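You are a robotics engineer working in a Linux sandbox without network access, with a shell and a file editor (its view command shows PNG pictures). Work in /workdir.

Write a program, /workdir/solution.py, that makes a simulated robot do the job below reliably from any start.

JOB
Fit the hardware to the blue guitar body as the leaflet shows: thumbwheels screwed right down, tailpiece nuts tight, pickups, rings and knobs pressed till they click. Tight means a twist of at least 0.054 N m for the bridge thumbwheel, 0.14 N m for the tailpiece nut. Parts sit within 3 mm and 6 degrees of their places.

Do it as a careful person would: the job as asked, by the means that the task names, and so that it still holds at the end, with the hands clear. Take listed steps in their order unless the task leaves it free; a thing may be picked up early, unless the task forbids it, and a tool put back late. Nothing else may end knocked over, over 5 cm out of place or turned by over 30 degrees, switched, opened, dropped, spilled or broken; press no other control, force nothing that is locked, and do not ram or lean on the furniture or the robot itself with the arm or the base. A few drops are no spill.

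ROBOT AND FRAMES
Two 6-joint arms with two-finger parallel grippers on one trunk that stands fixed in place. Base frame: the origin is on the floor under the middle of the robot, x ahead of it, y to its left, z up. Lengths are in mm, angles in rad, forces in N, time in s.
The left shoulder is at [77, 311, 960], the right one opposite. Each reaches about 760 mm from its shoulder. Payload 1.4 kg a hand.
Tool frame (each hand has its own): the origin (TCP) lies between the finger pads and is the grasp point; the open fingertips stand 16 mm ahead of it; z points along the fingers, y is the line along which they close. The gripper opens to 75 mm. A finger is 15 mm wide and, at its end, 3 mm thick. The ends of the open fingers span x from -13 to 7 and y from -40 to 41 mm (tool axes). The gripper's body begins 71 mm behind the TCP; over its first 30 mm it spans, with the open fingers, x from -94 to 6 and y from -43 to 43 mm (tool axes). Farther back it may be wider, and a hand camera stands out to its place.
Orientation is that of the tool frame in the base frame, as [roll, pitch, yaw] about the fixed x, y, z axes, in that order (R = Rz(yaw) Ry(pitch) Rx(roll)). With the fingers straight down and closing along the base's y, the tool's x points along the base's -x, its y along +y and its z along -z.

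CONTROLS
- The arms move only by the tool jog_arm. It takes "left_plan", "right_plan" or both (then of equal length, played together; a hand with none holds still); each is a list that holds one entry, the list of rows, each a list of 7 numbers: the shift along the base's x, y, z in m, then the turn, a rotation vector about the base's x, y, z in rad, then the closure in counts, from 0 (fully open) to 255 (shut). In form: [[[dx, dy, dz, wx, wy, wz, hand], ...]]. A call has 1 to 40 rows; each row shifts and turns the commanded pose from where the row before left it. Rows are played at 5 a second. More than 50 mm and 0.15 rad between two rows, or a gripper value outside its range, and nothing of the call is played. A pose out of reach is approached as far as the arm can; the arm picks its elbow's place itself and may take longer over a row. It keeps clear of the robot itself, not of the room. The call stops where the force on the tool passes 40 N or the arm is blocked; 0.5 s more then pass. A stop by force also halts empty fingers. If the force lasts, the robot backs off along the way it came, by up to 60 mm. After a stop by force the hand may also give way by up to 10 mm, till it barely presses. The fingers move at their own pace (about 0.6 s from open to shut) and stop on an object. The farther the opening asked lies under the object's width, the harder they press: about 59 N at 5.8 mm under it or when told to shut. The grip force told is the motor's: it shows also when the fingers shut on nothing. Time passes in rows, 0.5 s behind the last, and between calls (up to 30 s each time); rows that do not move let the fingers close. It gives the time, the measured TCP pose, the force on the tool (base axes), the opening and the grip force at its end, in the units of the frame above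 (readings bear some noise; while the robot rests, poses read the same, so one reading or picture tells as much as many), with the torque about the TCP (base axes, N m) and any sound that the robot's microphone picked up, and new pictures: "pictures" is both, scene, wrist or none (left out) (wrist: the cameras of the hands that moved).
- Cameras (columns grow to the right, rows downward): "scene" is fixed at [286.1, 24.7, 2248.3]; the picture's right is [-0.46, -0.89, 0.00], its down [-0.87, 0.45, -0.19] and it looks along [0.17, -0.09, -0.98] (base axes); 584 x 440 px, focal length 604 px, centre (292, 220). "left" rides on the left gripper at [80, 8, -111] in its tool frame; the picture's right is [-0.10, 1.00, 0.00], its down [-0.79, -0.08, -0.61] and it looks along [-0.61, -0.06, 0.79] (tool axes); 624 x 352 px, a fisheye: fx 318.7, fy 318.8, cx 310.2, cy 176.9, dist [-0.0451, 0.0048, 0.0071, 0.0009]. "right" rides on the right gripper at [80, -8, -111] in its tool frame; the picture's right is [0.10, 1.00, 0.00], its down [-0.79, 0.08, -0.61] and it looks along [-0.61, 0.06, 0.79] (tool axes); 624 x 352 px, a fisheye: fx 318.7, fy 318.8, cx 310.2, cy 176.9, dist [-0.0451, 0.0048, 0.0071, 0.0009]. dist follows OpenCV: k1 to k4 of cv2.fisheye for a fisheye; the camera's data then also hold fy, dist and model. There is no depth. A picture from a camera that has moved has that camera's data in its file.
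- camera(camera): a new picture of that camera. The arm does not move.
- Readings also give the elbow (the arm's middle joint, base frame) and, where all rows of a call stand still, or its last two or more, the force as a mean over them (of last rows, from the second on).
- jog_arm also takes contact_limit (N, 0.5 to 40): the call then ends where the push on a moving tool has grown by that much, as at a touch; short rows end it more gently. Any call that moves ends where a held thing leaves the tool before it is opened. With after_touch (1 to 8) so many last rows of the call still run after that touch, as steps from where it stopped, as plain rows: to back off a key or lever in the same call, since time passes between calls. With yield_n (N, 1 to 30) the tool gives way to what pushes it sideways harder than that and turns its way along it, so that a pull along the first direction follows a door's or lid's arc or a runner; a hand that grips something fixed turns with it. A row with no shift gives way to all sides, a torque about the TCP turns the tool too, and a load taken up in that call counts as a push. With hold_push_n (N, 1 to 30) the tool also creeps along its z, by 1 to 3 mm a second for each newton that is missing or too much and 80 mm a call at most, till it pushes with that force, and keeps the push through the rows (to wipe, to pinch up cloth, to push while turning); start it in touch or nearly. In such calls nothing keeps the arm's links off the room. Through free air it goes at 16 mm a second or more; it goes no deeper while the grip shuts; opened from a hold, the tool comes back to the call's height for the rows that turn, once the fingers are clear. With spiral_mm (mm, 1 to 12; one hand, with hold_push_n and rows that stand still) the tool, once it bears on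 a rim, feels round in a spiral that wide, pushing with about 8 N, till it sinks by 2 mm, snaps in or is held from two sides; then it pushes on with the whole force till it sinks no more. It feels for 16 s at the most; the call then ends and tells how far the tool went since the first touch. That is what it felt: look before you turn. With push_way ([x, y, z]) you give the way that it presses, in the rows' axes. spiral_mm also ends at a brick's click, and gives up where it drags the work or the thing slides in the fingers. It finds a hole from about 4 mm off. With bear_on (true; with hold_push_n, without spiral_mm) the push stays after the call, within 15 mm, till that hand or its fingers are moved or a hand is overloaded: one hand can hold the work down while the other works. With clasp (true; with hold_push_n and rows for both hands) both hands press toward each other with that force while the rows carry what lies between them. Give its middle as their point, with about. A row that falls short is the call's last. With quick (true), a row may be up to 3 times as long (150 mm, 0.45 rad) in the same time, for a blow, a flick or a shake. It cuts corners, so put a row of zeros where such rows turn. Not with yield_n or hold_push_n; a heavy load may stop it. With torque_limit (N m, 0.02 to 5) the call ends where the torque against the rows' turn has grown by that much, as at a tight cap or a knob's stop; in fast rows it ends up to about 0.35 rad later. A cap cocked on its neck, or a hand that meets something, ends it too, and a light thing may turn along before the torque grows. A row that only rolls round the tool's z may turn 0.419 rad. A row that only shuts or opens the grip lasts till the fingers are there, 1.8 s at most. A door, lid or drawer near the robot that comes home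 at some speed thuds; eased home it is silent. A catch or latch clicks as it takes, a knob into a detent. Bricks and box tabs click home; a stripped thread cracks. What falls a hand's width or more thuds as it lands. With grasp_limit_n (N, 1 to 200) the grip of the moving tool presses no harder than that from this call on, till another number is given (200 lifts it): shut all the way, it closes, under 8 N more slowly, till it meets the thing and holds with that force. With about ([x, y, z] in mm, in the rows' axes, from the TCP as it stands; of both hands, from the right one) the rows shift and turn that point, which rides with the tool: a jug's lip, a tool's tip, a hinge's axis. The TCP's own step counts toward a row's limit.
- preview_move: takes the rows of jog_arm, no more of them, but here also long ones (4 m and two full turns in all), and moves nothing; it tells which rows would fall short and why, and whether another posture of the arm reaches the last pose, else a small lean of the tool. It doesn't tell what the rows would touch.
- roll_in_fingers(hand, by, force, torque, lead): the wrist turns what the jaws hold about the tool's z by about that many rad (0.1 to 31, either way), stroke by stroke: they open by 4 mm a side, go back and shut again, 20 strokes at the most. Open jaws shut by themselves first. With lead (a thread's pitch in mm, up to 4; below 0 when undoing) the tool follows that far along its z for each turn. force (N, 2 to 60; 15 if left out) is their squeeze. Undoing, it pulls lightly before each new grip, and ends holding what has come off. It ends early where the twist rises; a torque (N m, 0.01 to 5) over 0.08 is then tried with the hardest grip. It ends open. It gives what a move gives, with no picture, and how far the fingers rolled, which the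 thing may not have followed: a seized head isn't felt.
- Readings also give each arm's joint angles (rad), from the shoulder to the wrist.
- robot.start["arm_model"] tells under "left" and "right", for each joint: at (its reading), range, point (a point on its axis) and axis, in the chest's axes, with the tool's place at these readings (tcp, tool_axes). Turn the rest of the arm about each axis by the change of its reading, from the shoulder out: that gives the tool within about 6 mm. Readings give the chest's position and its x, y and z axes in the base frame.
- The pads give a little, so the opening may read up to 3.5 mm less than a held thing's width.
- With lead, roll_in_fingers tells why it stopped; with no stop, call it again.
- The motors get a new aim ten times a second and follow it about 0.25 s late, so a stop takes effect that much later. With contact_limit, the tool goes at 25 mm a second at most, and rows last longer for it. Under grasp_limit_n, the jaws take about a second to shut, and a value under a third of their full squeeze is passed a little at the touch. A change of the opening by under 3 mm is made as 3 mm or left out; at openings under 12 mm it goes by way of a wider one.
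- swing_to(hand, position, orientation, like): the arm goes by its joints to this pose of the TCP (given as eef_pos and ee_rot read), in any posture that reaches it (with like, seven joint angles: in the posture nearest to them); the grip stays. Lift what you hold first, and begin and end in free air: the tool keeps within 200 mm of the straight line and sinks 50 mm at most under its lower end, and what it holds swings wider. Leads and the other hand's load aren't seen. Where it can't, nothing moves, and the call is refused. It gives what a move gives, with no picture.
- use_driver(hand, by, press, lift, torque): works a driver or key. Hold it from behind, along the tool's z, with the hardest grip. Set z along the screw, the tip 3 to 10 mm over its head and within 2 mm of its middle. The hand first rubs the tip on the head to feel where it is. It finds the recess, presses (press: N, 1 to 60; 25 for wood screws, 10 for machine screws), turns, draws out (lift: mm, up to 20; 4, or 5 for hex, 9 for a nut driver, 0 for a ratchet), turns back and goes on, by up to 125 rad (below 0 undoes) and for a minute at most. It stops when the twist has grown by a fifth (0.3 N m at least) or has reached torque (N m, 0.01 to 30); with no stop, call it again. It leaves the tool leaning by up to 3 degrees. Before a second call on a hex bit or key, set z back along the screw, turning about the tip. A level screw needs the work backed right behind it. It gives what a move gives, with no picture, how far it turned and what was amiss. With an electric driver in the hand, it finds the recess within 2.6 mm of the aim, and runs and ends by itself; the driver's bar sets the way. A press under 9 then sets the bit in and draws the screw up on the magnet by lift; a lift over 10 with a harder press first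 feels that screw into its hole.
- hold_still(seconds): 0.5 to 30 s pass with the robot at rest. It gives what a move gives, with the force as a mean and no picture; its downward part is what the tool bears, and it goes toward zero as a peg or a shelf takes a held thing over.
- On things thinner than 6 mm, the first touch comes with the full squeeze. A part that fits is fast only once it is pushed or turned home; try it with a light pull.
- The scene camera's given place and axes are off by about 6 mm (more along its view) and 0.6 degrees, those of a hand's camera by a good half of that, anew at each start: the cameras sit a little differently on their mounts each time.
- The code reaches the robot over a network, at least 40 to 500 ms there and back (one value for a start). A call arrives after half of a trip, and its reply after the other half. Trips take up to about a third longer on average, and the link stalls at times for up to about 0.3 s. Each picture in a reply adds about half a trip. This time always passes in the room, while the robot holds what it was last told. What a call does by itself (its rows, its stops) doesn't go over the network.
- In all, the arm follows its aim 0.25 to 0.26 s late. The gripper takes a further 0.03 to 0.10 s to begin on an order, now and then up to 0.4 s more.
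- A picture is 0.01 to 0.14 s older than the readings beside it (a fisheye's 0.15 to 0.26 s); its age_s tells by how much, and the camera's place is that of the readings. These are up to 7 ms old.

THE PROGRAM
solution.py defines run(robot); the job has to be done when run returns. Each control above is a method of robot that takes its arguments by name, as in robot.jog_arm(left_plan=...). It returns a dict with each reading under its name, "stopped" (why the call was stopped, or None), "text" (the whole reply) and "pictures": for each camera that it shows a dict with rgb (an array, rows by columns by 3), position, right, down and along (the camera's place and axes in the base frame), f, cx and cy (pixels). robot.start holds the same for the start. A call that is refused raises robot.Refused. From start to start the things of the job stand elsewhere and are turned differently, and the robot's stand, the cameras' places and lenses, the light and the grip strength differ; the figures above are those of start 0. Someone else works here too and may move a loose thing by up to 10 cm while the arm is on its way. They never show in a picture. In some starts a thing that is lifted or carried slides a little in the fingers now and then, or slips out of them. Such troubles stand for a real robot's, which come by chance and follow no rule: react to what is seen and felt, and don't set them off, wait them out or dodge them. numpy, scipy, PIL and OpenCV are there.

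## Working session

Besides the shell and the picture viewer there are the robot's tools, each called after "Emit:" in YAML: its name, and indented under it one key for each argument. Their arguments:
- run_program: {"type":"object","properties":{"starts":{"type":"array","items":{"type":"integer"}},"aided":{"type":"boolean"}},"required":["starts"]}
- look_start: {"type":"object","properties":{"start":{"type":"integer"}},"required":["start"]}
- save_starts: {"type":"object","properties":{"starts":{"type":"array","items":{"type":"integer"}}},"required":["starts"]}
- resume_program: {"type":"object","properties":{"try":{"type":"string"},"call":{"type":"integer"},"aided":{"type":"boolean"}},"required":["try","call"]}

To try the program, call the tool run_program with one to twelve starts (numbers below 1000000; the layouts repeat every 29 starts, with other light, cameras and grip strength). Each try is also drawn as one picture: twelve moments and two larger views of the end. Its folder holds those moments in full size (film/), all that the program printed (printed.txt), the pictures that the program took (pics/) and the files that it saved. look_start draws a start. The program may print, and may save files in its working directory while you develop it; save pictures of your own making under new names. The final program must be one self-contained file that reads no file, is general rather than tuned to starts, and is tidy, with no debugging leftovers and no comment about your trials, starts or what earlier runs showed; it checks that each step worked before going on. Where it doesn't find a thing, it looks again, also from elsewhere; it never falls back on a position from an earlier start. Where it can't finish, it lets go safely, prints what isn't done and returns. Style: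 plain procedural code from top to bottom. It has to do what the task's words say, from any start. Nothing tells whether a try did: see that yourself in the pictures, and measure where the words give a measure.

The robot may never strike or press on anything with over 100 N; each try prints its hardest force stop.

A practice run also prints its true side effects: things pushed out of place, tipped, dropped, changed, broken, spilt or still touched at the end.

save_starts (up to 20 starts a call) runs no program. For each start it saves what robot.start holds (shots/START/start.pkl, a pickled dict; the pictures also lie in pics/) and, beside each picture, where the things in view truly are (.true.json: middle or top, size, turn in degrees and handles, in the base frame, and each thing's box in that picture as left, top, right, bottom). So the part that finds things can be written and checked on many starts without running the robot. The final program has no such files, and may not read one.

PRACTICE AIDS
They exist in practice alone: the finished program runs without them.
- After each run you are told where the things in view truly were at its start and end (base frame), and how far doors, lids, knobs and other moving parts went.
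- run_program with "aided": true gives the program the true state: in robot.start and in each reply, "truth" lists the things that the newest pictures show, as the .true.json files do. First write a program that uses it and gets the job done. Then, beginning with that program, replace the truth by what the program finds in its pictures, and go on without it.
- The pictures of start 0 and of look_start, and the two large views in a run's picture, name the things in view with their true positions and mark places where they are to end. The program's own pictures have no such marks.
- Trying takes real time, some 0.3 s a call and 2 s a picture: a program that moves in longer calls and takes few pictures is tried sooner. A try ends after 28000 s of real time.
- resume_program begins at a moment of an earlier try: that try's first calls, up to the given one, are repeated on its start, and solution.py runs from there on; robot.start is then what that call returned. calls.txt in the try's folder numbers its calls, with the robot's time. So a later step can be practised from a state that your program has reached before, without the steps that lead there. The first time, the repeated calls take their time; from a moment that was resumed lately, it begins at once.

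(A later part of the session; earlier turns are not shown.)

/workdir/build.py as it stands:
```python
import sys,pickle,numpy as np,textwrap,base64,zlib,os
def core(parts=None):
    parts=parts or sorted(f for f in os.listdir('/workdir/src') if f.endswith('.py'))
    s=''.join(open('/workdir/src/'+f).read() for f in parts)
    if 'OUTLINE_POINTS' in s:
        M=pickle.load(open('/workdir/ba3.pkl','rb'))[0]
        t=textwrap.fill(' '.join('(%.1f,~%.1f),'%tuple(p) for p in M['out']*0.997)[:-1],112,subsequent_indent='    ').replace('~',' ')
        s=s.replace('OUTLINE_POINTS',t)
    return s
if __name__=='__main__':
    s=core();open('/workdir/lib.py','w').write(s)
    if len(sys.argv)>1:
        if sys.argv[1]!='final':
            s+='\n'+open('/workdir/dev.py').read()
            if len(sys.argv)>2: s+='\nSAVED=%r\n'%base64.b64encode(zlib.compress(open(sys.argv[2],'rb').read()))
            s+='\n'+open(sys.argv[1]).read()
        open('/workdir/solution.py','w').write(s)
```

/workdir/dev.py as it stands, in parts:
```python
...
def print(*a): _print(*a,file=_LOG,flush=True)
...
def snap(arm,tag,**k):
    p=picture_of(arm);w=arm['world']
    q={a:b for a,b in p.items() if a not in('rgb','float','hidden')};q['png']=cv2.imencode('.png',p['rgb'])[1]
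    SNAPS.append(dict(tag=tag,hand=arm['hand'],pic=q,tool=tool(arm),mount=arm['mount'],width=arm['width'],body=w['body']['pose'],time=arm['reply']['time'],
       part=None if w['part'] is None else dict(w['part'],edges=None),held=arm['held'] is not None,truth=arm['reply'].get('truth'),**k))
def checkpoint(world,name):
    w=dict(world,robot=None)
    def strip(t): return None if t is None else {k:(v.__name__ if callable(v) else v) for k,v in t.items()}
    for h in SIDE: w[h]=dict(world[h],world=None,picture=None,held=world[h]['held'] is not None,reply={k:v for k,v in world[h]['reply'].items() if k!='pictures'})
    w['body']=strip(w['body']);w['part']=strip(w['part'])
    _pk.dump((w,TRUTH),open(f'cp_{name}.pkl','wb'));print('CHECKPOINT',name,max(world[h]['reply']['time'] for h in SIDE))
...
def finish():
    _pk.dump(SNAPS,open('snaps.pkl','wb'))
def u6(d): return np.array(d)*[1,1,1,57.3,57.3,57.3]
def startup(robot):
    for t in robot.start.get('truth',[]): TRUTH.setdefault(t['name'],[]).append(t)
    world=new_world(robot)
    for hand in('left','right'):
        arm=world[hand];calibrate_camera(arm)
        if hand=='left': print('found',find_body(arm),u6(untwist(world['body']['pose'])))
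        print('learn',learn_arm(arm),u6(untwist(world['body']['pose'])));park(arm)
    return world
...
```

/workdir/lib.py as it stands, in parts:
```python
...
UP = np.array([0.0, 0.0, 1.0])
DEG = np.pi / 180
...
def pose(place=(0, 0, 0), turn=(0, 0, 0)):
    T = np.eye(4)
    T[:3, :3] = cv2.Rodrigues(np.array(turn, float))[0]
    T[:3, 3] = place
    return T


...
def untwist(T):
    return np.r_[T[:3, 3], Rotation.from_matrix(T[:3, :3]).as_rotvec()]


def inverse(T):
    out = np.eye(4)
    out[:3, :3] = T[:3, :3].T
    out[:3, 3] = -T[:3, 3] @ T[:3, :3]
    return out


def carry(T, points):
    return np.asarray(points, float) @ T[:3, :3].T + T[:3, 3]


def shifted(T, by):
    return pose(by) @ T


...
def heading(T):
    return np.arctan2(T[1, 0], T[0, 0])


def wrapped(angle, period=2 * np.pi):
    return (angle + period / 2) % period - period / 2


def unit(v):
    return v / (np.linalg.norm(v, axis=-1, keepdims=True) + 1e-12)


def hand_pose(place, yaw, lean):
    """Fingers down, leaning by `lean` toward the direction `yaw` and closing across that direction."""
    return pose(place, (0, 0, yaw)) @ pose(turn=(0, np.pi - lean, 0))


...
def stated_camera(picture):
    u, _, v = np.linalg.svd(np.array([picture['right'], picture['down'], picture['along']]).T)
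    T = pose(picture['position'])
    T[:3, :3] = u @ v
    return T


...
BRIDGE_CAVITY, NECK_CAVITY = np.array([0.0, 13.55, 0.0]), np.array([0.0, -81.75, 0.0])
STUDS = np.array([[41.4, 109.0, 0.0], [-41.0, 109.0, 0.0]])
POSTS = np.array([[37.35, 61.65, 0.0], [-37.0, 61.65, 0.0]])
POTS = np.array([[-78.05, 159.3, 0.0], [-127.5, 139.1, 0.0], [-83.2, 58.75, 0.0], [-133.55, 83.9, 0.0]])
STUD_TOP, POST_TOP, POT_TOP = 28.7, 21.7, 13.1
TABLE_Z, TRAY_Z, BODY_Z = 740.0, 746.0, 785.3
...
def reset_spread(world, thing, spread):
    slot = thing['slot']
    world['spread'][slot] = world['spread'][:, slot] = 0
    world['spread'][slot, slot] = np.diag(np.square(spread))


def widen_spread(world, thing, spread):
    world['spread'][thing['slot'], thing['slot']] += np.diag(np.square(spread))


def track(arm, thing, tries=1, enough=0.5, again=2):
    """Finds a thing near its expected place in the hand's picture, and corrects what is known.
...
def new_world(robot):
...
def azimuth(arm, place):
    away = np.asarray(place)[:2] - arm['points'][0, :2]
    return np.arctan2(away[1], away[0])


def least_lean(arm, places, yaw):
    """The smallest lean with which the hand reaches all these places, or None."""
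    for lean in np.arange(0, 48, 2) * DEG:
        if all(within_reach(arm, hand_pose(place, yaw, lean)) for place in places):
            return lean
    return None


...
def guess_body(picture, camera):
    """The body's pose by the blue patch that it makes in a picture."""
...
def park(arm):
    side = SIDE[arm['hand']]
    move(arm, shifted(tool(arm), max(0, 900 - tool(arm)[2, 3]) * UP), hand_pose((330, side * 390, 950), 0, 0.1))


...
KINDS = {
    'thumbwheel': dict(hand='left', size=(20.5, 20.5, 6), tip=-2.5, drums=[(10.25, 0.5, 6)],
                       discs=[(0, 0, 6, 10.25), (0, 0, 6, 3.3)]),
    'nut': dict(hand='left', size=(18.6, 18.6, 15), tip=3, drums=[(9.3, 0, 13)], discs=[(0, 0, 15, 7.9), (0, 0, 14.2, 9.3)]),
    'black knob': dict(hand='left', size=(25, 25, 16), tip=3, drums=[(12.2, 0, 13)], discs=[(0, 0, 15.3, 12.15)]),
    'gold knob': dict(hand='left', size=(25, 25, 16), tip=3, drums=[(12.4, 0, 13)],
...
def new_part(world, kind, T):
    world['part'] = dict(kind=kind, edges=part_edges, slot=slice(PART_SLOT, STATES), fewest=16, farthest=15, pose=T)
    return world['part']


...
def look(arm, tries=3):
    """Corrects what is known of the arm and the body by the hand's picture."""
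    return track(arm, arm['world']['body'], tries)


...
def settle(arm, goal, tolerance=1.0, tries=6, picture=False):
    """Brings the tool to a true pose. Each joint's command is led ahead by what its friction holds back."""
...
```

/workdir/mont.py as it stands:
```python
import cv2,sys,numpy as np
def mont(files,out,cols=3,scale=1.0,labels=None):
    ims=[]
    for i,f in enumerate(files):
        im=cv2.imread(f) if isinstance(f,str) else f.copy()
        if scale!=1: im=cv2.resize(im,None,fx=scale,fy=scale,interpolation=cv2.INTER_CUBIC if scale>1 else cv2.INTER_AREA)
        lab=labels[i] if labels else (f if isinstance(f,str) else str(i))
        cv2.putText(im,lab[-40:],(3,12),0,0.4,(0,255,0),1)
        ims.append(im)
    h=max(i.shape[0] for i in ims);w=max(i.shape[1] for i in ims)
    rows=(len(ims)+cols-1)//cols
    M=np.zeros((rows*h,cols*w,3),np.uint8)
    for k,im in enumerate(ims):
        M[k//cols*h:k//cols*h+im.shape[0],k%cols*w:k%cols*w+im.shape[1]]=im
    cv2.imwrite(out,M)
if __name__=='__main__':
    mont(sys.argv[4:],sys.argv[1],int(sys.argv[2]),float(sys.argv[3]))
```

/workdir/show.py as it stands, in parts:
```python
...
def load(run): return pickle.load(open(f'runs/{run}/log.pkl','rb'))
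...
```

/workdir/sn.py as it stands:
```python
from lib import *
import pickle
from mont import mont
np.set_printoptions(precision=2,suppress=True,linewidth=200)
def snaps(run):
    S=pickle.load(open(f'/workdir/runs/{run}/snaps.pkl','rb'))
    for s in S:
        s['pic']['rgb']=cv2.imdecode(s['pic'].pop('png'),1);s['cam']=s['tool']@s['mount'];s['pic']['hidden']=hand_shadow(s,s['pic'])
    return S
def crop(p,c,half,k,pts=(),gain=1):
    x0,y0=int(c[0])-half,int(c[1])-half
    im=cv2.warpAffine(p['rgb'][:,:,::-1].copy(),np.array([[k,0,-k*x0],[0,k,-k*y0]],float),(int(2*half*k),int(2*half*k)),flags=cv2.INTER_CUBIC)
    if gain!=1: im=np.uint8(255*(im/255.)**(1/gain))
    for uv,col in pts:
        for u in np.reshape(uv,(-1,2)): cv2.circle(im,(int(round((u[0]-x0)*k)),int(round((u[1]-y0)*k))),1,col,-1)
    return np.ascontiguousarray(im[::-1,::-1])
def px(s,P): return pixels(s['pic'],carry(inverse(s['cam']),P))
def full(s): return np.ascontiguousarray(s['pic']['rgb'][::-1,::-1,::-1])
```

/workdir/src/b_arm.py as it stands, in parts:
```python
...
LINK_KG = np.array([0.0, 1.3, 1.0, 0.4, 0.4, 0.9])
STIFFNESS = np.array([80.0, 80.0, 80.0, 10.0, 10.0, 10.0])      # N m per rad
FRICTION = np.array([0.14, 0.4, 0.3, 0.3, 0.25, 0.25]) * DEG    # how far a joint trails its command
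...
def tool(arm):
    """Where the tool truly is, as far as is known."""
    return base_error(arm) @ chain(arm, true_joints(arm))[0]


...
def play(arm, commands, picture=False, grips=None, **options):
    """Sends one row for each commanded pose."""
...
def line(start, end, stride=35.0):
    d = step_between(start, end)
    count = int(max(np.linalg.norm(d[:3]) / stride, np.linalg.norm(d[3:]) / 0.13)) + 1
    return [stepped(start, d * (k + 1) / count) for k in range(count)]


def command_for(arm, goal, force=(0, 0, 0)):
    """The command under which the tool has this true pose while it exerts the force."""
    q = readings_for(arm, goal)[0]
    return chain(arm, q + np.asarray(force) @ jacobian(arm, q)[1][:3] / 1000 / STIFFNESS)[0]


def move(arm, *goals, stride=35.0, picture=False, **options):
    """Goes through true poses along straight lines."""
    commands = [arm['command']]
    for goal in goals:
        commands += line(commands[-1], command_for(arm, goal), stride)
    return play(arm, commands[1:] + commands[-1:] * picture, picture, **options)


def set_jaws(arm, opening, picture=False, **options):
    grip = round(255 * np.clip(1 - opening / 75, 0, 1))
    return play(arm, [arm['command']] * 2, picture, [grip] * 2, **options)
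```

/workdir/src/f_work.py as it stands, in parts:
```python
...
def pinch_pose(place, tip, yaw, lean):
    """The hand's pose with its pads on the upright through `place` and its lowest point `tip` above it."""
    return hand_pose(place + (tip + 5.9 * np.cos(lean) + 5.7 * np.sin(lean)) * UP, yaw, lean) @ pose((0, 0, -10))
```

```bash
cd /workdir; sed -n '/CHECKPOINT up/,$p' runs/013_start0/log.txt | cut -c1-220; echo; grep -E '^(pull|lean|[0-9])' runs/013_start24/log.txt | cut -c1-200
```

```text
CHECKPOINT up 48.7
lean 38.0
   . 30 52.6 l [623.91  58.01 859.55] lead [ 0.22  0.    0.67 -0.58  0.29 -0.24] F [-10.4, 3.9, -1.1] [-0.07, -0.06, 0.03] w 74.9 0.1
0.9517048818616632
   . 31 54.0 l [622.83  56.09 861.83] lead [ 0.12 -0.35  1.5  -1.18  0.19 -0.24] F [-2.49, 1.42, -0.3] [-0.01, 0.01, 0.0] w 31.7 0.0
   . 32 55.1 l [624.12  56.82 841.16] lead [ 0.04  0.1   1.41 -1.19  0.15 -0.54] F [0.8, -0.5, 0.9] [-0.04, 0.05, 0.0] w 31.7 0.1
0.9079282976758463
   . 33 56.6 l [622.01  60.29 816.46] lead [ 0.21  0.71  0.38 -0.61  0.45 -0.05] F [-0.3, -0.5, 0.4] [-0.02, 0.05, -0.01] w 31.7 0.1
      settle [-1.07 -1.55 -5.28  0.2   0.14 -0.02]
   . 34 57.9 l [621.39  59.39 813.36] lead [ 0.08  0.33  0.56 -0.6   0.32  0.06] F [7.5, -2.7, -0.5] [-0.03, 0.07, -0.1] w 31.7 0.1
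      settle [-0.45 -0.64 -2.18  0.19 -0.09 -0.05]
   . 35 59.0 l [621.42  59.41 813.06] lead [ 0.14  0.2   0.45 -0.49  0.29 -0.24] F [-1.6, 0.8, 0.2] [0.01, 0.0, 0.01] w 31.7 0.0
      settle [-0.48 -0.66 -1.88  0.2  -0.07 -0.08]
   . 36 60.1 l [621.79  59.43 812.62] lead [ 0.1   0.16  0.42 -0.33  0.36  0.02] F [-2.8, 1.6, 1.2] [0.02, 0.0, -0.05] w 31.7 0.0
      settle [-0.84 -0.69 -1.44  0.11  0.05  0.09]
0.8344221246895616
   . 37 62.5 l [622.55  61.18 810.7 ] lead [ 0.07 -0.18  0.68 -0.55  0.43  0.07] F [0.01, -0.1, -0.16] [0.02, 0.05, 0.02] w 7.2 24.8
   . 38 65.2 l [602.22  53.88 809.56] lead [ 2.3  -0.26  1.6   7.02 -3.46  0.45] F [9.3, 1.9, -0.6] [-0.23, -0.09, 0.03] w 7.2 24.9
pull 1 w 4.395973834631315 0.8585263855467248 [650.76 -55.74 785.21  -0.02   0.     1.25] miss [-7.51 -5.76  1.49  0.54  1.05 -1.1 ]
tau [-3.35 -0.99 -2.15 -1.8   0.79 -0.06] K [-83.45 221.55 -77.24 -14.72 -13.07  -7.2 ]
   . 39 67.0 l [578.82  49.66 807.41] lead [ 2.64 -0.91  2.12  7.31 -4.36  0.12] F [9.8, 1.9, 0.4] [-0.32, -0.04, 0.04] w 7.6 25.6
pull 2 w 5.140144905068986 0.8498072196483558 [635.21 -59.03 785.21  -0.01  -0.01   4.16] miss [-12.33  -7.89   3.89   0.47   1.42  -2.07]
tau [-3.48 -1.61 -2.67 -1.99  0.78  0.01] K [-75.44 101.86 -72.19 -15.6  -10.19   6.88]
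   . 40 68.9 l [546.77  42.02 805.3 ] lead [ 2.46 -0.9   1.81  6.67 -4.64 -0.1 ] F [8.3, 1.5, 0.0] [-0.31, -0.1, 0.03] w 7.6 26.2
pull 3 w 7.487952594239835 0.8588595572622252 [611.99 -64.66 785.21   0.01  -0.02   7.91] miss [-7.   -6.87  6.4   0.05  0.73 -2.09]
tau [-2.9  -1.25 -2.27 -1.74  0.67  0.03] K [-67.39  79.96 -71.82 -14.92  -8.34 -15.06]
   . 41 70.7 l [517.22  34.7  803.89] lead [ 2.41 -0.98  1.62  6.47 -4.79  0.05] F [9.7, 1.0, -0.2] [-0.2, 0.03, 0.05] w 7.6 25.8
pull 4 w 6.990858941667523 0.8800315839779391 [591.4  -69.52 785.21   0.02  -0.03  11.51] miss [-5.94 -5.93  8.08 -0.25  0.41 -1.8 ]
tau [-3.07 -1.19 -2.51 -1.88  0.79  0.01] K [-72.87  69.46 -88.72 -16.65  -9.44  12.29]
   . 42 72.6 l [485.04  26.67 802.55] lead [ 2.1  -0.65  0.64  6.65 -4.97  0.37] F [2.8, 4.0, 0.1] [-0.02, -0.14, 0.01] w 7.2 24.5
pull 5 w 7.63662311893275 0.8971259240770079 [567.49 -75.11 785.2    0.05  -0.05  15.26] miss [-2.35 -3.41  8.64 -0.51  0.71 -1.22]
tau [-2.48 -0.19 -0.18 -0.15  0.87 -0.18] K [-67.51  16.44 -16.13  -1.3  -10.08 -28.53]
   >> 74.0 stopped in row 4 (left hand): the held thing left the tool; the commanded pose is now the measured one ['stopped in row 4 (left hand): the held thing left the tool; the commanded pose is now the measured one']
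   . 43 74.0 l [430.     9.26 802.89] lead [ 0.44 -0.33  0.87  2.24 -1.55  0.79] F [2.5, -0.8, 0.1] [0.03, -0.08, -0.03] w 0.0 4.9
pull 6 w 12.827216151148676 0 [520.59 -68.7  785.2    0.06  -0.04  28.09] miss [21.78  3.83  9.09 -0.38 -4.66  2.07]
tau [-0.38 -0.48 -0.91 -0.65  0.21 -0.03] K [-inf -inf -inf -inf  inf -inf]
   . 44 77.0 l [394.69   4.53 802.13] lead [ 0.39 -0.21  0.26  1.23 -0.71  0.42] F [2.0, -1.0, -0.3] [0.0, -0.03, -0.02] w 0.0 4.4
pull 7 w 5.496419146817178 0 [491.63 -64.48 785.2    0.06  -0.04  33.59] miss [28.69  1.5   9.88 -0.41 -6.2   1.93]
tau [-0.22 -0.24 -0.7  -0.55  0.1   0.01] K [ -31.68   65.03 -152.35  -25.72   -8.34    0.89]
   . 45 79.6 l [362.18  -1.15 801.6 ] lead [ 0.21 -0.59  0.46  0.15 -0.31  0.46] F [1.5, -2.3, -1.1] [-0.02, -0.04, 0.01] w 0.0 4.7
pull 8 w 4.743058138613129 0 [463.88 -61.86 785.2    0.06  -0.04  38.33] miss [32.81  0.13 10.42 -0.86 -7.25  2.09]
tau [ 0.26 -0.01 -0.72 -0.7  -0.09  0.1 ] K [  70.72    1.16  -89.72 -273.66   16.68   12.8 ]
   . 46 81.5 l [362.23  -1.04 801.61] lead [ 0.07 -0.    0.02 -0.03 -0.05  0.12] F [-2.0, 1.0, -1.0] [0.0, 0.0, 0.04] w 0.0 5.2
   . 47 82.8 l [362.17  -0.99 801.7 ] lead [ 0.02  0.05 -0.05  0.04  0.04  0.08] F [0.43, -0.28, 0.0] [0.02, 0.02, -0.01] w 32.0 0.0
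   . 48 84.0 l [359.98  -0.42 847.69] lead [ 0.   -0.45 -0.12 -0.06 -0.   -0.09] F [-1.1, 0.1, -1.4] [-0.01, -0.01, -0.02] w 32.0 0.0
0 [463.88 -61.86 785.2    0.06  -0.04  38.33]
   . 49 86.0 l [360.16  -0.53 848.11] lead [-0.05 -0.41 -0.09 -0.03 -0.06 -0.08] F [-0.98, 1.09, -0.75] [-0.03, -0.03, 0.01] w 74.9 0.1
   . 50 89.5 l [328.39 388.56 948.59] lead [-0.19  0.3  -0.71  0.57 -0.43 -0.36] F [-2.9, -0.9, -1.7] [0.0, -0.03, 0.08] w 74.9 0.2
CHECKPOINT near 89.5

lean 29.999999999999996
0.9548411523687732
0.9554465641952298
0.9273978798241062
pull 1 w 4.301085593165964 0.9119511048498018 [647.42  51.12 785.16   0.01  -0.     2.04] miss [-11.31  -1.92  -1.37   0.69   2.5   -0.04]
pull 2 w 5.678756257964255 0.8990365961885032 [628.67  48.19 785.17   0.02  -0.01   5.28] miss [-13.8   -3.37  -0.38   0.77   3.26  -0.75]
pull 3 w 6.070139851828281 0.8993632446524182 [609.38  45.66 785.17   0.02  -0.01   8.8 ] miss [-15.32  -4.45   0.15   0.66   3.21  -1.3 ]
pull 4 w 7.255416757036488 0.9028483435774912 [584.62  40.54 785.19   0.05  -0.04  12.24] miss [-10.7   -2.74   2.42   0.49   2.87  -1.48]
pull 5 w 6.938247666737218 0.8912492367866608 [563.13  36.56 785.18   0.07  -0.04  15.73] miss [-10.01  -1.57   4.19   0.33   2.16  -1.6 ]
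pull 6 w 7.354291296480012 0.8975123945068759 [540.42  31.49 785.17   0.08  -0.04  19.25] miss [-6.94  0.9   7.1   0.24  1.44 -1.2 ]
pull 7 w 7.549331508896563 0.8759432134895603 [515.93  27.13 785.16   0.09  -0.03  22.58] miss [-2.88  2.77  8.66  0.47  0.77 -0.42]
pull 8 w 11.368963275635828 0 [455.22  43.21 785.16   0.1   -0.02  33.95] miss [27.81 -2.06  9.14 -0.32 -7.3   1.84]
0 [455.22  43.21 785.16   0.1   -0.02  33.95]
```

View /workdir/runs/013_start0/film.png

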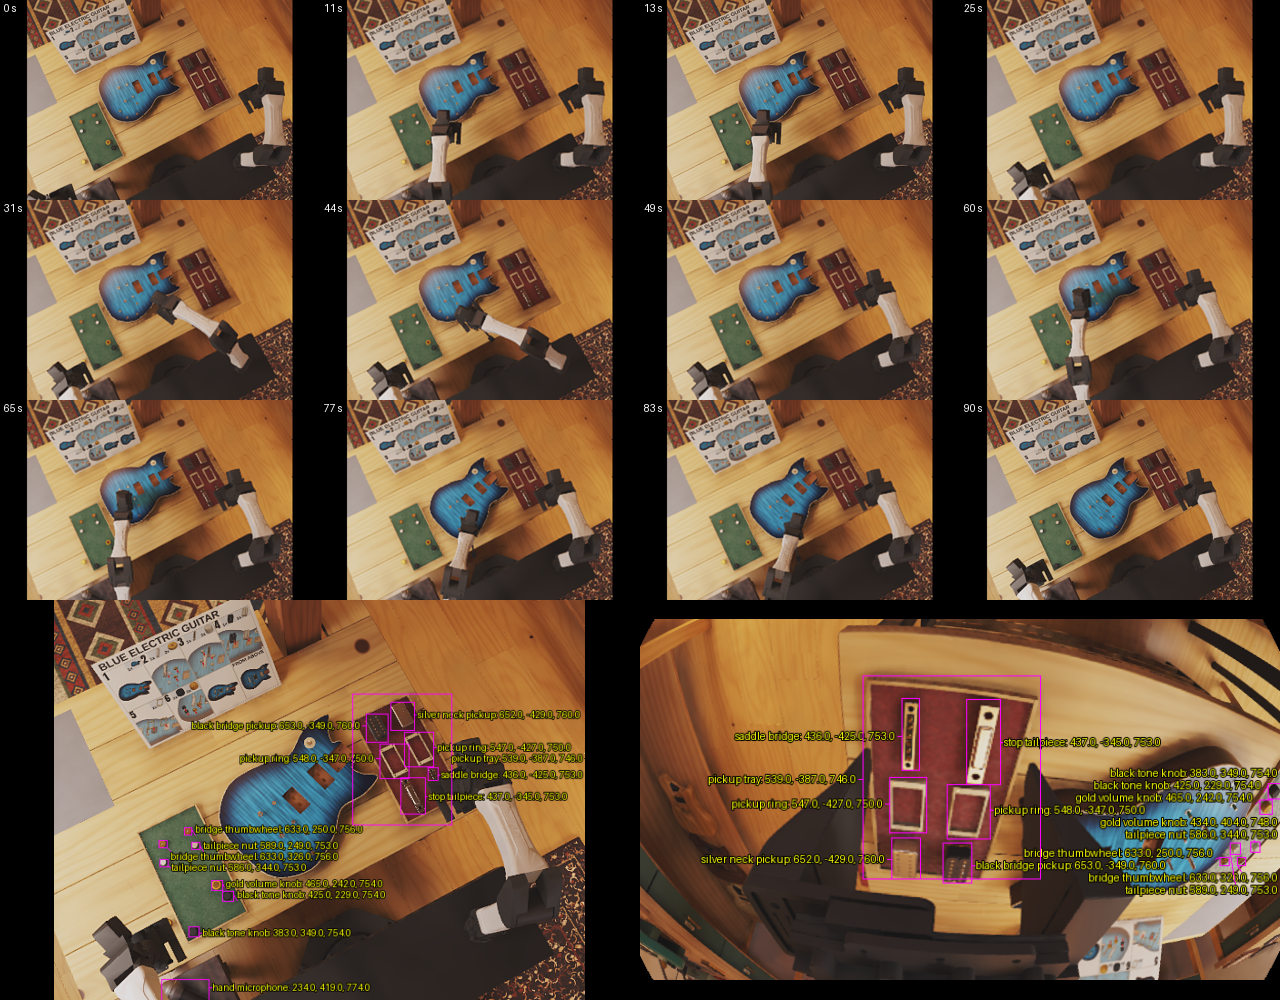

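```bash
cd /workdir; cat > g2.py <<'E'
from sn import *
class R: pass
R.start=pickle.load(open('shots/0/start.pkl','rb'));W=new_world(R)
pos=[]
for k in range(29):
    st=pickle.load(open(f'shots/{k}/start.pkl','rb'));p=st['pictures']['scene'];g=guess_body(p,stated_camera(p));pos.append((round(g[0,3]/50-0.2)*50+10,round(g[1,3]/50)*50))
from collections import Counter;print(Counter(pos));print({k:p for k,p in enumerate(pos)})
for bx,by in((660,100),(660,50),(660,-100),(610,100)):
  for th,dx in((0,-175),(20,-170),(30,-170),(45,-165)):
    B=pose((bx+dx,by,BODY_Z),th*DEG*UP);o=[]
    for t in(STUDS.mean(0),POSTS.mean(0),BRIDGE_CAVITY,NECK_CAVITY):
        p=carry(B,t);l=least_lean(W['right'],[p+20*UP,p+60*UP],th*DEG);o.append(None if l is None else round(l/DEG))
    o2=[]
    for t in np.r_[STUDS,POSTS,POTS]:
        p=carry(B,t);l=least_lean(W['left'],[p+20*UP,p+60*UP],azimuth(W['left'],p));o2.append(None if l is None else round(l/DEG))
    print(bx,by,th,o,o2)
E
python3 build.py; python3 g2.py
```

```text
Counter({(660, 50): 5, (660, -50): 4, (610, 0): 4, (610, 50): 4, (610, -50): 3, (610, 100): 2, (610, -100): 2, (660, 0): 1, (560, 50): 1, (560, -50): 1, (660, -100): 1, (560, 0): 1})
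{0: (660, -50), 1: (610, 100), 2: (660, 50), 3: (660, 50), 4: (660, 50), 5: (610, 100), 6: (660, 0), 7: (610, 0), 8: (610, -100), 9: (610, 0), 10: (660, -50), 11: (660, 50), 12: (610, 50), 13: (660, -50), 14: (610, -50), 15: (610, 0), 16: (560, 50), 17: (610, -50), 18: (610, -50), 19: (560, -50), 20: (610, 50), 21: (610, 0), 22: (610, 50), 23: (660, -100), 24: (660, 50), 25: (660, -50), 26: (610, 50), 27: (560, 0), 28: (610, -100)}
660 100 0 [None, None, 40, 20] [4, 0, 6, 0, 0, 0, 0, 0]
660 100 20 [None, 40, 34, 26] [0, 0, 2, 0, 0, 0, 0, 0]
660 100 30 [42, 36, 32, 28] [0, 0, 0, 0, 0, 0, 0, 0]
660 100 45 [34, 32, 32, 34] [0, 0, 0, 0, 0, 0, 0, 0]
660 50 0 [None, 40, 28, 12] [8, 0, 10, 0, 0, 0, 0, 0]
660 50 20 [36, 30, 26, 18] [0, 0, 6, 0, 0, 0, 0, 0]
660 50 30 [30, 26, 24, 22] [0, 0, 2, 0, 0, 0, 0, 0]
660 50 45 [24, 24, 24, 28] [0, 0, 0, 0, 0, 0, 0, 0]
660 -100 0 [18, 10, 4, 0] [22, 6, 28, 14, 0, 0, 6, 0]
660 -100 20 [10, 6, 4, 4] [14, 4, 22, 14, 0, 0, 10, 0]
660 -100 30 [6, 4, 4, 8] [10, 4, 20, 14, 0, 0, 14, 6]
660 -100 45 [0, 2, 4, 14] [8, 6, 18, 18, 0, 2, 18, 16]
610 100 0 [None, 46, 30, 8] [0, 0, 0, 0, 0, 0, 0, 0]
610 100 20 [42, 32, 26, 16] [0, 0, 0, 0, 0, 0, 0, 0]
610 100 30 [34, 28, 24, 18] [0, 0, 0, 0, 0, 0, 0, 0]
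610 100 45 [26, 24, 24, 24] [0, 0, 0, 0, 0, 0, 0, 0]
```

```bash
cd /workdir; sed -i 's/STIFFNESS = np.array(\[80.0, 80.0, 80.0, 10.0, 10.0, 10.0\])/STIFFNESS = np.array([80.0, 80.0, 80.0, 13.0, 10.0, 10.0])/' src/b_arm.py; cat > ex7.py <<'E'
def pull(world,shift,twist_):
    arm=world['left'];body=world['body'];B0=body['pose'].copy()
    stud=carry(B0,STUDS[1]);yaw=azimuth(arm,stud)
    lean=max(least_lean(arm,[stud+25*UP,stud+70*UP],yaw),25*DEG);print('lean',lean/DEG,'yaw',yaw/DEG)
    G=lambda: hand_pose(carry(body['pose'],STUDS[1])+21*UP,yaw,lean)
    move(arm,shifted(G(),32*UP),picture=True);print(look(arm));set_jaws(arm,30)
    settle(arm,G(),2.5)
    set_jaws(arm,0)
    turn=np.cross(stud-B0[:3,3],shift)[2]/190**2
    B1=pose(B0[:3,3]+shift,turn*UP)@pose(-B0[:3,3])@B0
    end=carry(B1,STUDS[1]);cmds=[]
    for u in np.arange(1,13)/12:
        cmds.append(command_for(arm,hand_pose(stud+u*(end-stud)+21*UP,yaw+u*twist_,lean),unit(shift)*9*min(1,3*u)))
    play(arm,cmds+cmds[-1:],True)
    body['pose']=B1;widen_spread(world,body,(10,8,0,0,0,0.08))
    print('pull',turn/DEG,look(arm,25),u6(untwist(body['pose'])),'stud in hand',carry(inverse(tool(arm))@body['pose'],STUDS[1]+21*UP));snap(arm,'pull')
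    move(arm,tool(arm));set_jaws(arm,30);move(arm,shifted(tool(arm),32*UP),picture=True);widen_spread(world,body,(2,2,0,0,0,0.02));print('after',look(arm,10),u6(untwist(body['pose'])))
def run(robot):
    try:
        world=startup(robot);checkpoint(world,'up')
        arm=world['left'];body=world['body'];goal=body['pose'][:3,3]+(-168,-5,0)
        for k in(3,2,1):
            pull(world,(goal-body['pose'][:3,3])*(1,1,0)/k,0.7)
        set_jaws(arm,75);park(arm);checkpoint(world,'near')
    except Exception: _tb.print_exc();print(_tb.format_exc())
    finish()
E
python3 build.py ex7.py
```

```text
(no output)
```

Emit:
run_program:
  starts: [0,24]
  aided: true

```text
start 0: the program ran to its end; ended at 95 s after 56 calls; force stops 0; side effects: none; picture: runs/014_start0/film.png
truly, at the start (base frame, mm): saddle bridge middle [436.0, -425.0, 753.0], turned -91.0 degrees; stop tailpiece middle [437.0, -345.0, 753.0], turned -91.0 degrees; silver neck pickup middle [652.0, -429.0, 760.0], turned -91.0 degrees; pickup ring middle [547.0, -427.0, 750.0], turned -91.0 degrees; black bridge pickup middle [653.0, -349.0, 760.0], turned -91.0 degrees; pickup ring middle [548.0, -347.0, 750.0], turned -91.0 degrees; bridge thumbwheel middle [633.0, 326.0, 756.0], turned -90.0 degrees; tailpiece nut middle [586.0, 344.0, 753.0], turned 125.0 degrees; gold volume knob middle [434.0, 404.0, 748.0], turned 175.0 degrees; black tone knob middle [383.0, 349.0, 754.0], turned 126.0 degrees; bridge thumbwheel middle [633.0, 250.0, 756.0], turned -90.0 degrees; tailpiece nut middle [589.0, 249.0, 753.0], turned -126.0 degrees; gold volume knob middle [465.0, 242.0, 754.0], turned 107.0 degrees; black tone knob middle [425.0, 229.0, 754.0], turned -90.0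 degrees; hand microphone middle [234.0, 419.0, 774.0], turned 94.0 degrees; cassette winder crank middle [240.0, 634.0, 792.0], turned to -0.0 degrees (shut 0.0, open 360.0)
truly, at the end (base frame, mm): saddle bridge middle [436.0, -425.0, 753.0], turned -91.0 degrees; stop tailpiece middle [437.0, -345.0, 753.0], turned -91.0 degrees; silver neck pickup middle [652.0, -429.0, 760.0], turned -91.0 degrees; pickup ring middle [547.0, -427.0, 750.0], turned -91.0 degrees; black bridge pickup middle [653.0, -349.0, 760.0], turned -91.0 degrees; pickup ring middle [548.0, -347.0, 750.0], turned -91.0 degrees; bridge thumbwheel middle [633.0, 326.0, 756.0], turned -90.0 degrees; tailpiece nut middle [586.0, 344.0, 753.0], turned 125.0 degrees; gold volume knob middle [434.0, 404.0, 748.0], turned 175.0 degrees; black tone knob middle [383.0, 349.0, 754.0], turned 126.0 degrees; bridge thumbwheel middle [633.0, 250.0, 756.0], turned -90.0 degrees; tailpiece nut middle [589.0, 249.0, 753.0], turned -126.0 degrees; gold volume knob middle [465.0, 242.0, 754.0], turned 107.0 degrees; black tone knob middle [425.0, 229.0, 754.0], turned -90.0 degrees; hand microphone middle [234.0, 419.0, 774.0], turned 94.0 degrees; pickup tray middle [539.0, -387.0, 746.0], turned -91.0 degrees
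truly, parts that move: cassette winder crank turns from 0 (shut) to 360 (open) degrees: -0 at the start, -0 to -0 on the way, -0 at the end

start 24: the program ran to its end; ended at 92 s after 56 calls; force stops 0; side effects: none; picture: runs/014_start24/film.png
truly, at the start (base frame, mm): saddle bridge middle [439.0, -326.0, 753.0], turned -90.0 degrees; stop tailpiece middle [440.0, -246.0, 753.0], turned -90.0 degrees; silver neck pickup middle [655.0, -328.0, 760.0], turned -90.0 degrees; pickup ring middle [550.0, -327.0, 750.0], turned -90.0 degrees; black bridge pickup middle [648.0, -259.0, 760.0], turned 83.0 degrees; pickup ring middle [551.0, -247.0, 750.0], turned -90.0 degrees; bridge thumbwheel middle [633.0, 426.0, 756.0], turned -90.0 degrees; tailpiece nut middle [537.0, 461.0, 753.0], turned 109.0 degrees; gold volume knob middle [500.0, 509.0, 748.0], turned 150.0 degrees; black tone knob middle [446.0, 446.0, 754.0], turned 179.0 degrees; bridge thumbwheel middle [633.0, 350.0, 756.0], turned -90.0 degrees; tailpiece nut middle [555.0, 314.0, 753.0], turned -58.0 degrees; gold volume knob middle [494.0, 332.0, 754.0], turned -162.0 degrees; black tone knob middle [403.0, 336.0, 754.0], turned -30.0 degrees; hand microphone middle [234.0, 519.0, 774.0], turned 94.0 degrees; pick dish middle [30.0, 520.0, 765.0], turned 90.0 degrees
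truly, at the end (base frame, mm): saddle bridge middle [439.0, -326.0, 753.0], turned -90.0 degrees; stop tailpiece middle [440.0, -246.0, 753.0], turned -90.0 degrees; silver neck pickup middle [655.0, -328.0, 760.0], turned -90.0 degrees; pickup ring middle [550.0, -327.0, 750.0], turned -90.0 degrees; black bridge pickup middle [648.0, -259.0, 760.0], turned 83.0 degrees; pickup ring middle [551.0, -247.0, 750.0], turned -90.0 degrees; bridge thumbwheel middle [633.0, 426.0, 756.0], turned -90.0 degrees; tailpiece nut middle [537.0, 461.0, 753.0], turned 109.0 degrees; gold volume knob middle [500.0, 509.0, 748.0], turned 150.0 degrees; black tone knob middle [446.0, 446.0, 754.0], turned 179.0 degrees; bridge thumbwheel middle [633.0, 350.0, 756.0], turned -90.0 degrees; gold volume knob middle [494.0, 332.0, 754.0], turned -162.0 degrees; black tone knob middle [403.0, 336.0, 754.0], turned -30.0 degrees; knob tray middle [528.0, 388.0, 749.0], turned -90.0 degrees; pickup tray middle [543.0, -287.0, 746.0], turned -90.0 degrees; blue guitar body middle [512.0, 51.0, 777.0], turned -65.0 degrees
```

```bash
cd /workdir; sed -n '/CHECKPOINT up/,$p' runs/014_start0/log.txt | cut -c1-190; echo; grep -E '^(pull|lean|after)' runs/014_start24/log.txt | cut -c1-200
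```

```text
CHECKPOINT up 48.6
lean 38.0 yaw -23.45284022893875
   . 30 52.4 l [624.65  55.43 839.51] lead [-0.    0.49 -0.66  0.1   0.19 -0.48] F [-4.4, 1.5, 0.2] [-0.02, -0.01, 0.01] w 74.9 0.0
0.9153671118108261
   . 31 53.8 l [626.3   55.12 842.5 ] lead [ 0.05  0.48 -0.58  0.2   0.08 -0.29] F [-1.66, 0.72, 0.0] [0.03, 0.01, 0.02] w 30.6 0.0
   . 32 55.2 l [624.73  56.58 806.67] lead [ 0.11  0.51 -0.14 -0.2   0.36 -0.09] F [0.8, -1.0, 0.7] [-0.01, 0.02, 0.05] w 30.6 0.0
      settle [ 0.52 -1.4  -0.56  0.07 -0.16  0.02]
   . 33 56.5 l [626.02  55.98 805.06] lead [ 0.12  0.56 -0.76  0.95  0.47 -0.22] F [-1.16, 0.54, 0.23] [0.02, -0.07, 0.04] w 7.2 58.9
   . 34 59.8 l [564.78  46.58 804.64] lead [ 2.03 -0.03  1.71 10.64 -5.16 -0.09] F [9.1, 0.6, 0.0] [0.1, -0.08, 0.03] w 7.2 59.7
pull 9.840597897595536 0.8499536907315678 [617.35 -59.63 785.19  -0.01  -0.03   7.14] stud in hand [-0.22  0.02 -0.69]
   . 35 61.0 l [565.27  44.33 806.66] lead [-0.    0.19 -0.41  0.78 -0.72 -0.55] F [0.2, -1.2, -0.4] [0.2, -0.13, 0.13] w 7.2 58.6
   . 36 62.2 l [563.97  45.14 807.28] lead [-0.03  0.09  0.07 -0.29 -0.7  -0.58] F [-0.21, -0.26, 0.15] [0.03, -0.06, 0.04] w 30.2 0.0
   . 37 63.3 l [561.61  45.98 831.62] lead [-0.03 -0.63 -0.24  0.02  0.13 -0.11] F [-1.4, 0.5, -1.2] [-0.03, -0.04, -0.02] w 30.2 0.0
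after 0.9316265970088089 [620.   -56.78 785.19  -0.01  -0.02   7.84]
lean 28.0 yaw -26.7585931066808
   . 38 65.8 l [565.13  43.68 840.07] lead [-0.12  0.17 -0.08  0.23 -0.2  -0.32] F [-8.2, 3.4, -0.5] [-0.03, -0.07, 0.05] w 30.2 0.1
0.9350882904426445
   . 39 66.9 l [565.13  45.81 840.2 ] lead [-0.1   0.17 -0.    0.16 -0.19 -0.3 ] F [-0.09, 0.22, 0.08] [0.06, 0.02, 0.04] w 30.2 0.1
   . 40 68.2 l [565.21  45.88 805.13] lead [-0.11  0.01  0.42 -0.24 -0.29 -0.34] F [-8.3, 3.7, 1.1] [-0.05, -0.02, 0.02] w 30.2 0.1
      settle [-0.17  0.35  1.05 -0.12 -0.   -0.18]
   . 41 69.6 l [567.48  44.95 806.04] lead [ 0.01  0.    0.5   0.33 -0.25  0.09] F [-1.28, 0.71, 0.17] [-0.03, 0.1, -0.06] w 7.2 59.3
   . 42 72.9 l [498.23  34.23 801.98] lead [ 2.27 -0.31  2.2   9.84 -5.56  0.01] F [9.5, -0.4, 0.8] [0.03, -0.11, 0.03] w 6.8 58.9
pull 10.100291263222866 0.8936298109667588 [564.49 -61.47 785.21   0.03  -0.06  17.07] stud in hand [ 3.06  0.   -5.42]
   . 43 74.1 l [500.16  32.17 803.56] lead [-0.01  0.1  -0.25  0.57 -0.45 -0.24] F [-3.1, 0.5, 1.3] [0.04, -0.09, 0.08] w 6.5 59.0
   . 44 75.4 l [501.2   30.32 804.19] lead [-0.09  0.18 -0.33  1.1  -0.05 -0.35] F [2.65, -1.81, 0.96] [0.03, 0.04, -0.01] w 29.5 0.0
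   . 45 76.4 l [499.18  31.02 825.79] lead [-0.08 -0.97 -0.44  0.57  0.06 -0.1 ] F [0.1, 0.4, -0.4] [-0.03, -0.03, 0.01] w 29.5 0.1
after 0.9195568100670879 [565.82 -58.03 785.21   0.01  -0.04  18.18]
lean 25.0 yaw -31.693854494445212
   . 46 78.8 l [492.13  31.72 834.69] lead [-0.12 -0.28 -0.24  0.29 -0.15 -0.19] F [-3.0, 0.8, -0.4] [0.0, -0.05, 0.04] w 29.5 0.1
0.9420570385699221
   . 47 80.0 l [492.6   32.12 834.97] lead [-0.12 -0.27 -0.22  0.25 -0.18 -0.25] F [-0.84, 0.32, -0.43] [-0.03, -0.01, 0.04] w 29.5 0.1
   . 48 81.2 l [493.13  31.87 806.78] lead [-0.02  0.29  0.2  -0.06 -0.23 -0.23] F [5.3, -3.8, 0.3] [0.06, 0.07, -0.01] w 29.5 0.0
      settle [-0.84 -0.07 -0.6   0.01  0.2  -0.2 ]
   . 49 82.5 l [492.72  31.81 805.68] lead [ 0.03  0.14  0.29 -0.21 -0.07 -0.29] F [-2.25, 1.62, 0.37] [-0.07, -0.06, 0.05] w 14.4 59.3
   . 50 85.8 l [420.42  16.82 802.87] lead [ 2.37  0.33  0.97 10.2  -6.33  0.27] F [12.6, -1.2, -1.0] [0.06, 0.17, 0.02] w 7.2 59.2
pull 10.080825200374566 0.8878943602985611 [521.28 -63.57 785.22   0.06  -0.06  24.45] stud in hand [-16.61   0.08   5.39]
   . 51 87.1 l [422.05  15.52 803.8 ] lead [-0.09  0.08  0.02 -0.04  0.03 -0.32] F [3.3, -4.1, 1.3] [0.02, 0.08, 0.04] w 7.2 58.2
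   . 52 88.3 l [422.08  15.42 804.15] lead [-0.01  0.    0.17 -0.27 -0.03 -0.47] F [0.14, -0.47, 1.13] [0.01, 0.05, 0.02] w 30.2 0.1
   . 53 89.3 l [421.64  15.61 828.83] lead [ 0.11 -0.81 -0.31  0.73 -0.03  0.16] F [-0.1, 0.0, -1.5] [-0.02, -0.04, 0.04] w 30.2 0.1
after 0.9170505658570713 [520.64 -61.12 785.23   0.03  -0.04  25.62]
   . 54 91.2 l [420.24  16.6  828.85] lead [ 0.17 -0.76 -0.29  0.72  0.17  0.18] F [0.25, -0.62, -0.72] [-0.02, 0.01, -0.04] w 74.9 0.1
   . 55 94.6 l [332.13 388.51 947.36] lead [-0.38  0.17 -0.76  0.78 -0.22 -0.85] F [-2.7, -0.2, -2.1] [0.06, -0.06, 0.03] w 74.9 0.1
CHECKPOINT near 94.6

lean 29.999999999999996 yaw -13.511068801360656
pull 9.792024821647686 0.9082847289611681 [615.47  54.48 785.2    0.    -0.01   7.35] stud in hand [-2.66  0.    2.39]
after 0.9325363346799833 [615.05  55.23 785.19   0.    -0.01   7.81]
lean 25.0 yaw -15.903210737641578
pull 10.188905461247835 0.9314588079328867 [563.87  50.52 785.28   0.06  -0.07  16.09] stud in hand [ 1.66 -0.11  0.21]
after 0.909007932671179 [564.44  52.   785.26   0.03  -0.05  16.49]
lean 25.0 yaw -19.660230688814185
pull 10.765548535396166 0.9247225466512032 [509.63  51.55 785.29   0.07  -0.05  25.74] stud in hand [-4.29 -0.05  3.17]
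after 0.9204040840987336 [508.96  50.56 785.28   0.04  -0.05  25.58]
```

```bash
cd /workdir; cat >> src/f_work.py <<'E'


def pull_body(arm, shift):
    """Slides the body over the table by its near stud, which also turns it."""
    world, body = arm['world'], arm['world']['body']
    stud = carry(body['pose'], STUDS[1] + 24 * UP)
    yaw = azimuth(arm, stud)
    lean = max(least_lean(arm, [stud, stud + 40 * UP], yaw), 25 * DEG)
    move(arm, hand_pose(stud + 30 * UP, yaw, lean), picture=True)
    look(arm)
    set_jaws(arm, 30)
    stud, middle = carry(body['pose'], STUDS[1] + 24 * UP), body['pose'][:3, 3]
    settle(arm, hand_pose(stud, yaw, lean), 2.5)
    set_jaws(arm, 0)
    body['pose'] = pose(middle + shift, np.cross(stud - middle, shift)[2] / 205 ** 2 * UP) @ pose(-middle) @ body['pose']
    way = carry(body['pose'], STUDS[1] + 24 * UP) - stud
    play(arm, [command_for(arm, hand_pose(stud + share * way, yaw + 0.2 * share, lean), unit(shift) * min(10, 30 * share))
               for share in np.arange(1, 13) / 12])
    move(arm, tool(arm))
    set_jaws(arm, 30)
    move(arm, shifted(tool(arm), 35 * UP), picture=True)
    widen_spread(world, body, (10, 6, 0, 0, 0, 0.06))
    return look(arm, 25)


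def see(arm):
    """Tracks the body and the part in work. Gives the part's share of matched edges."""
    look(arm)
    return track(arm, arm['world']['part'], 4, 0.35)


def part_pose(arm):
    return tool(arm) @ arm['held']['pose']


def take(arm, part, yaw, lean):
    world, kind = arm['world'], KINDS[part['kind']]
    width = kind['size'][1]

    def grasp(height):
        turn = yaw if kind['size'][0] == width else yaw + wrapped(heading(part['pose']) - yaw, np.pi)
        return pinch_pose(part['pose'][:3, 3], kind['tip'] + height, turn, lean)

    arm['grip'] = round(255 * (1 - (width + 16) / 75))
    for height in (55, kind['size'][2] - kind['tip'] + 10):
        move(arm, grasp(height), picture=True)
        print('take see', see(arm), u6(untwist(part['pose'])))
        snap(arm, 'approach')
    settle(arm, grasp(0), 1.5, picture=True)
    print('take see', see(arm), u6(untwist(part['pose'])))
    snap(arm, 'at')
    set_jaws(arm, 0, picture=True, grasp_limit_n=30)
    T = inverse(tool(arm)) @ part['pose']
    print('grip', arm['width'], u6(untwist(T)))
    up = unit(T[:3, 2] * (1, 0, 1))
    T[:3, :3], T[1, 3] = np.c_[np.cross((0, 1, 0), up), (0, 1, 0), up], 0
    part['pose'], arm['held'] = T, part
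    reset_spread(world, part, (0.8, 0.2, 0.5, 0.004, 0.01, 0.004))
    print('in hand', see(arm), u6(untwist(part['pose'])))
    snap(arm, 'grip')
    move(arm, shifted(tool(arm), 25 * UP), stride=8)
    move(arm, shifted(tool(arm), (870 - tool(arm)[2, 3]) * UP), picture=True)
    widen_spread(world, part, (0.4, 0.05, 0.4, 0.002, 0.01, 0.002))
    print('lifted', see(arm), u6(untwist(part['pose'])))
    snap(arm, 'lifted')


def aim(arm, seat, offset):
    """The tool's pose that holds the part at this offset from a pose on the body."""
    return arm['world']['body']['pose'] @ seat @ pose(offset) @ inverse(arm['held']['pose'])


def off_seat(arm, seat):
    return untwist(inverse(arm['world']['body']['pose'] @ seat) @ part_pose(arm))
E
cat > ex8.py <<'E'
TN={'thumbwheel':'bridge thumbwheel','nut':'tailpiece nut','gold knob':'gold volume knob','black knob':'black tone knob','tailpiece':'stop tailpiece','bridge':'saddle bridge','ring':'pickup ring','black pickup':'black bridge pickup','silver pickup':'silver neck pickup'}
def true_part(world,kind,k=0):
    L=[t for t in TRUTH[TN[kind]] if t['foot_top_z'][0]<770];t=L[min(k,len(L)-1)]
    p=carry(world['gauge'],t['centre']);p[2]=t['foot_top_z'][0]
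    part=new_part(world,kind,pose(p,(t['yaw']+90)*DEG*UP));reset_spread(world,part,(3,3,0.3,0.002,0.002,0.03 if KINDS[kind]['hand']=='right' else 1e-4));return part
def fetch(world,kind,place,k=0):
    arm=world[KINDS[kind]['hand']];part=true_part(world,kind,k);p=part['pose'][:3,3];B=world['body']['pose'];q=carry(B,place)
    rnd=arm['hand']=='left'
    yaw=azimuth(arm,p) if rnd else wrapped(heading(part['pose']),np.pi);yaw2=azimuth(arm,q) if rnd else heading(B)
    lean=max(least_lean(arm,[p+5*UP,p+70*UP,p+120*UP],yaw),least_lean(arm,[q+10*UP,q+70*UP],yaw2));print('FETCH',kind,p,'lean',lean/DEG,'yaw',yaw/DEG,yaw2/DEG)
    take(arm,part,yaw,lean)
    return arm,pose(place,(yaw2-heading(B))*UP)
def hover(arm,seat,h,tol=0.7):
    move(arm,aim(arm,seat,(0,0,h+25)),picture=True);print('hover',see(arm),u6(off_seat(arm,seat)));snap(arm,'hover')
    for k in range(3):
        settle(arm,aim(arm,seat,(0,0,h)),tol,3,True);print('hover',see(arm),u6(off_seat(arm,seat)),u6(untwist(arm['held']['pose'])));snap(arm,'hover')
        if np.hypot(*off_seat(arm,seat)[:2])<tol: break
def sink(arm,seat,hs,off=(0,0),force=0):
    for h in hs:
        c=command_for(arm,aim(arm,seat,(*off,h)),-force*UP);play(arm,line(arm['command'],c,4)+[c],True)
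        widen_spread(arm['world'],arm['held'],(0.2,0.05,0.2,0.002,0.005,0.002));widen_spread(arm['world'],arm['world']['body'],(0.2,0.2,0,0,0,0.001))
        print('sink',h,see(arm),u6(off_seat(arm,seat)),u6(untwist(arm['held']['pose'])));snap(arm,'sink')
def let_go(arm):
    w=arm['width'];set_jaws(arm,w+10);arm['held']=None;arm['world']['part']=None
    move(arm,shifted(tool(arm),45*UP),picture=True);look(arm);snap(arm,'left')
    print('TRUE',[(t['name'],t['centre'],t['foot_top_z'],t['tilt']) for t in arm['reply'].get('truth',[]) if t.get('foot_top_z',[0])[0]>762])
def begin(robot):
    world=startup(robot);b=TRUTH['blue guitar body'][-1]
    world['gauge']=world['body']['pose']@inverse(pose((b['centre'][0]+.1,b['centre'][1]+1.4,BODY_Z),(b['yaw']+90)*DEG*UP))
    arm=world['left'];body=world['body'];goal=body['pose'][:3,3]+(-185,-3,0)
    for k in(3,2,1): print('pull',pull_body(arm,(goal-body['pose'][:3,3])*(1,1,0)/k),u6(untwist(body['pose'])))
    park(arm);checkpoint(world,'near');return world
E
cat ex8.py > ex9.py; cat >> ex9.py <<'E'
def run(robot):
    try:
        world=begin(robot)
        arm,seat=fetch(world,'tailpiece',STUDS.mean(0));hover(arm,seat,STUD_TOP+4);checkpoint(world,'tail')
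        sink(arm,seat,[STUD_TOP-2,STUD_TOP-8,STUD_TOP-14])
        if off_seat(arm,seat)[2]<STUD_TOP-4:
            sink(arm,seat,[8,3,-3]);let_go(arm)
        else: move(arm,shifted(tool(arm),45*UP))
        park(arm);arm['held']=None
        arm,seat=fetch(world,'thumbwheel',POSTS[1]);hover(arm,seat,POST_TOP+4);checkpoint(world,'wheel')
        sink(arm,seat,[POST_TOP-1,POST_TOP-5,POST_TOP-10]);checkpoint(world,'wheel2')
    except Exception: _tb.print_exc();print(_tb.format_exc())
    finish()
E
python3 build.py ex9.py
```

```text
(no output)
```

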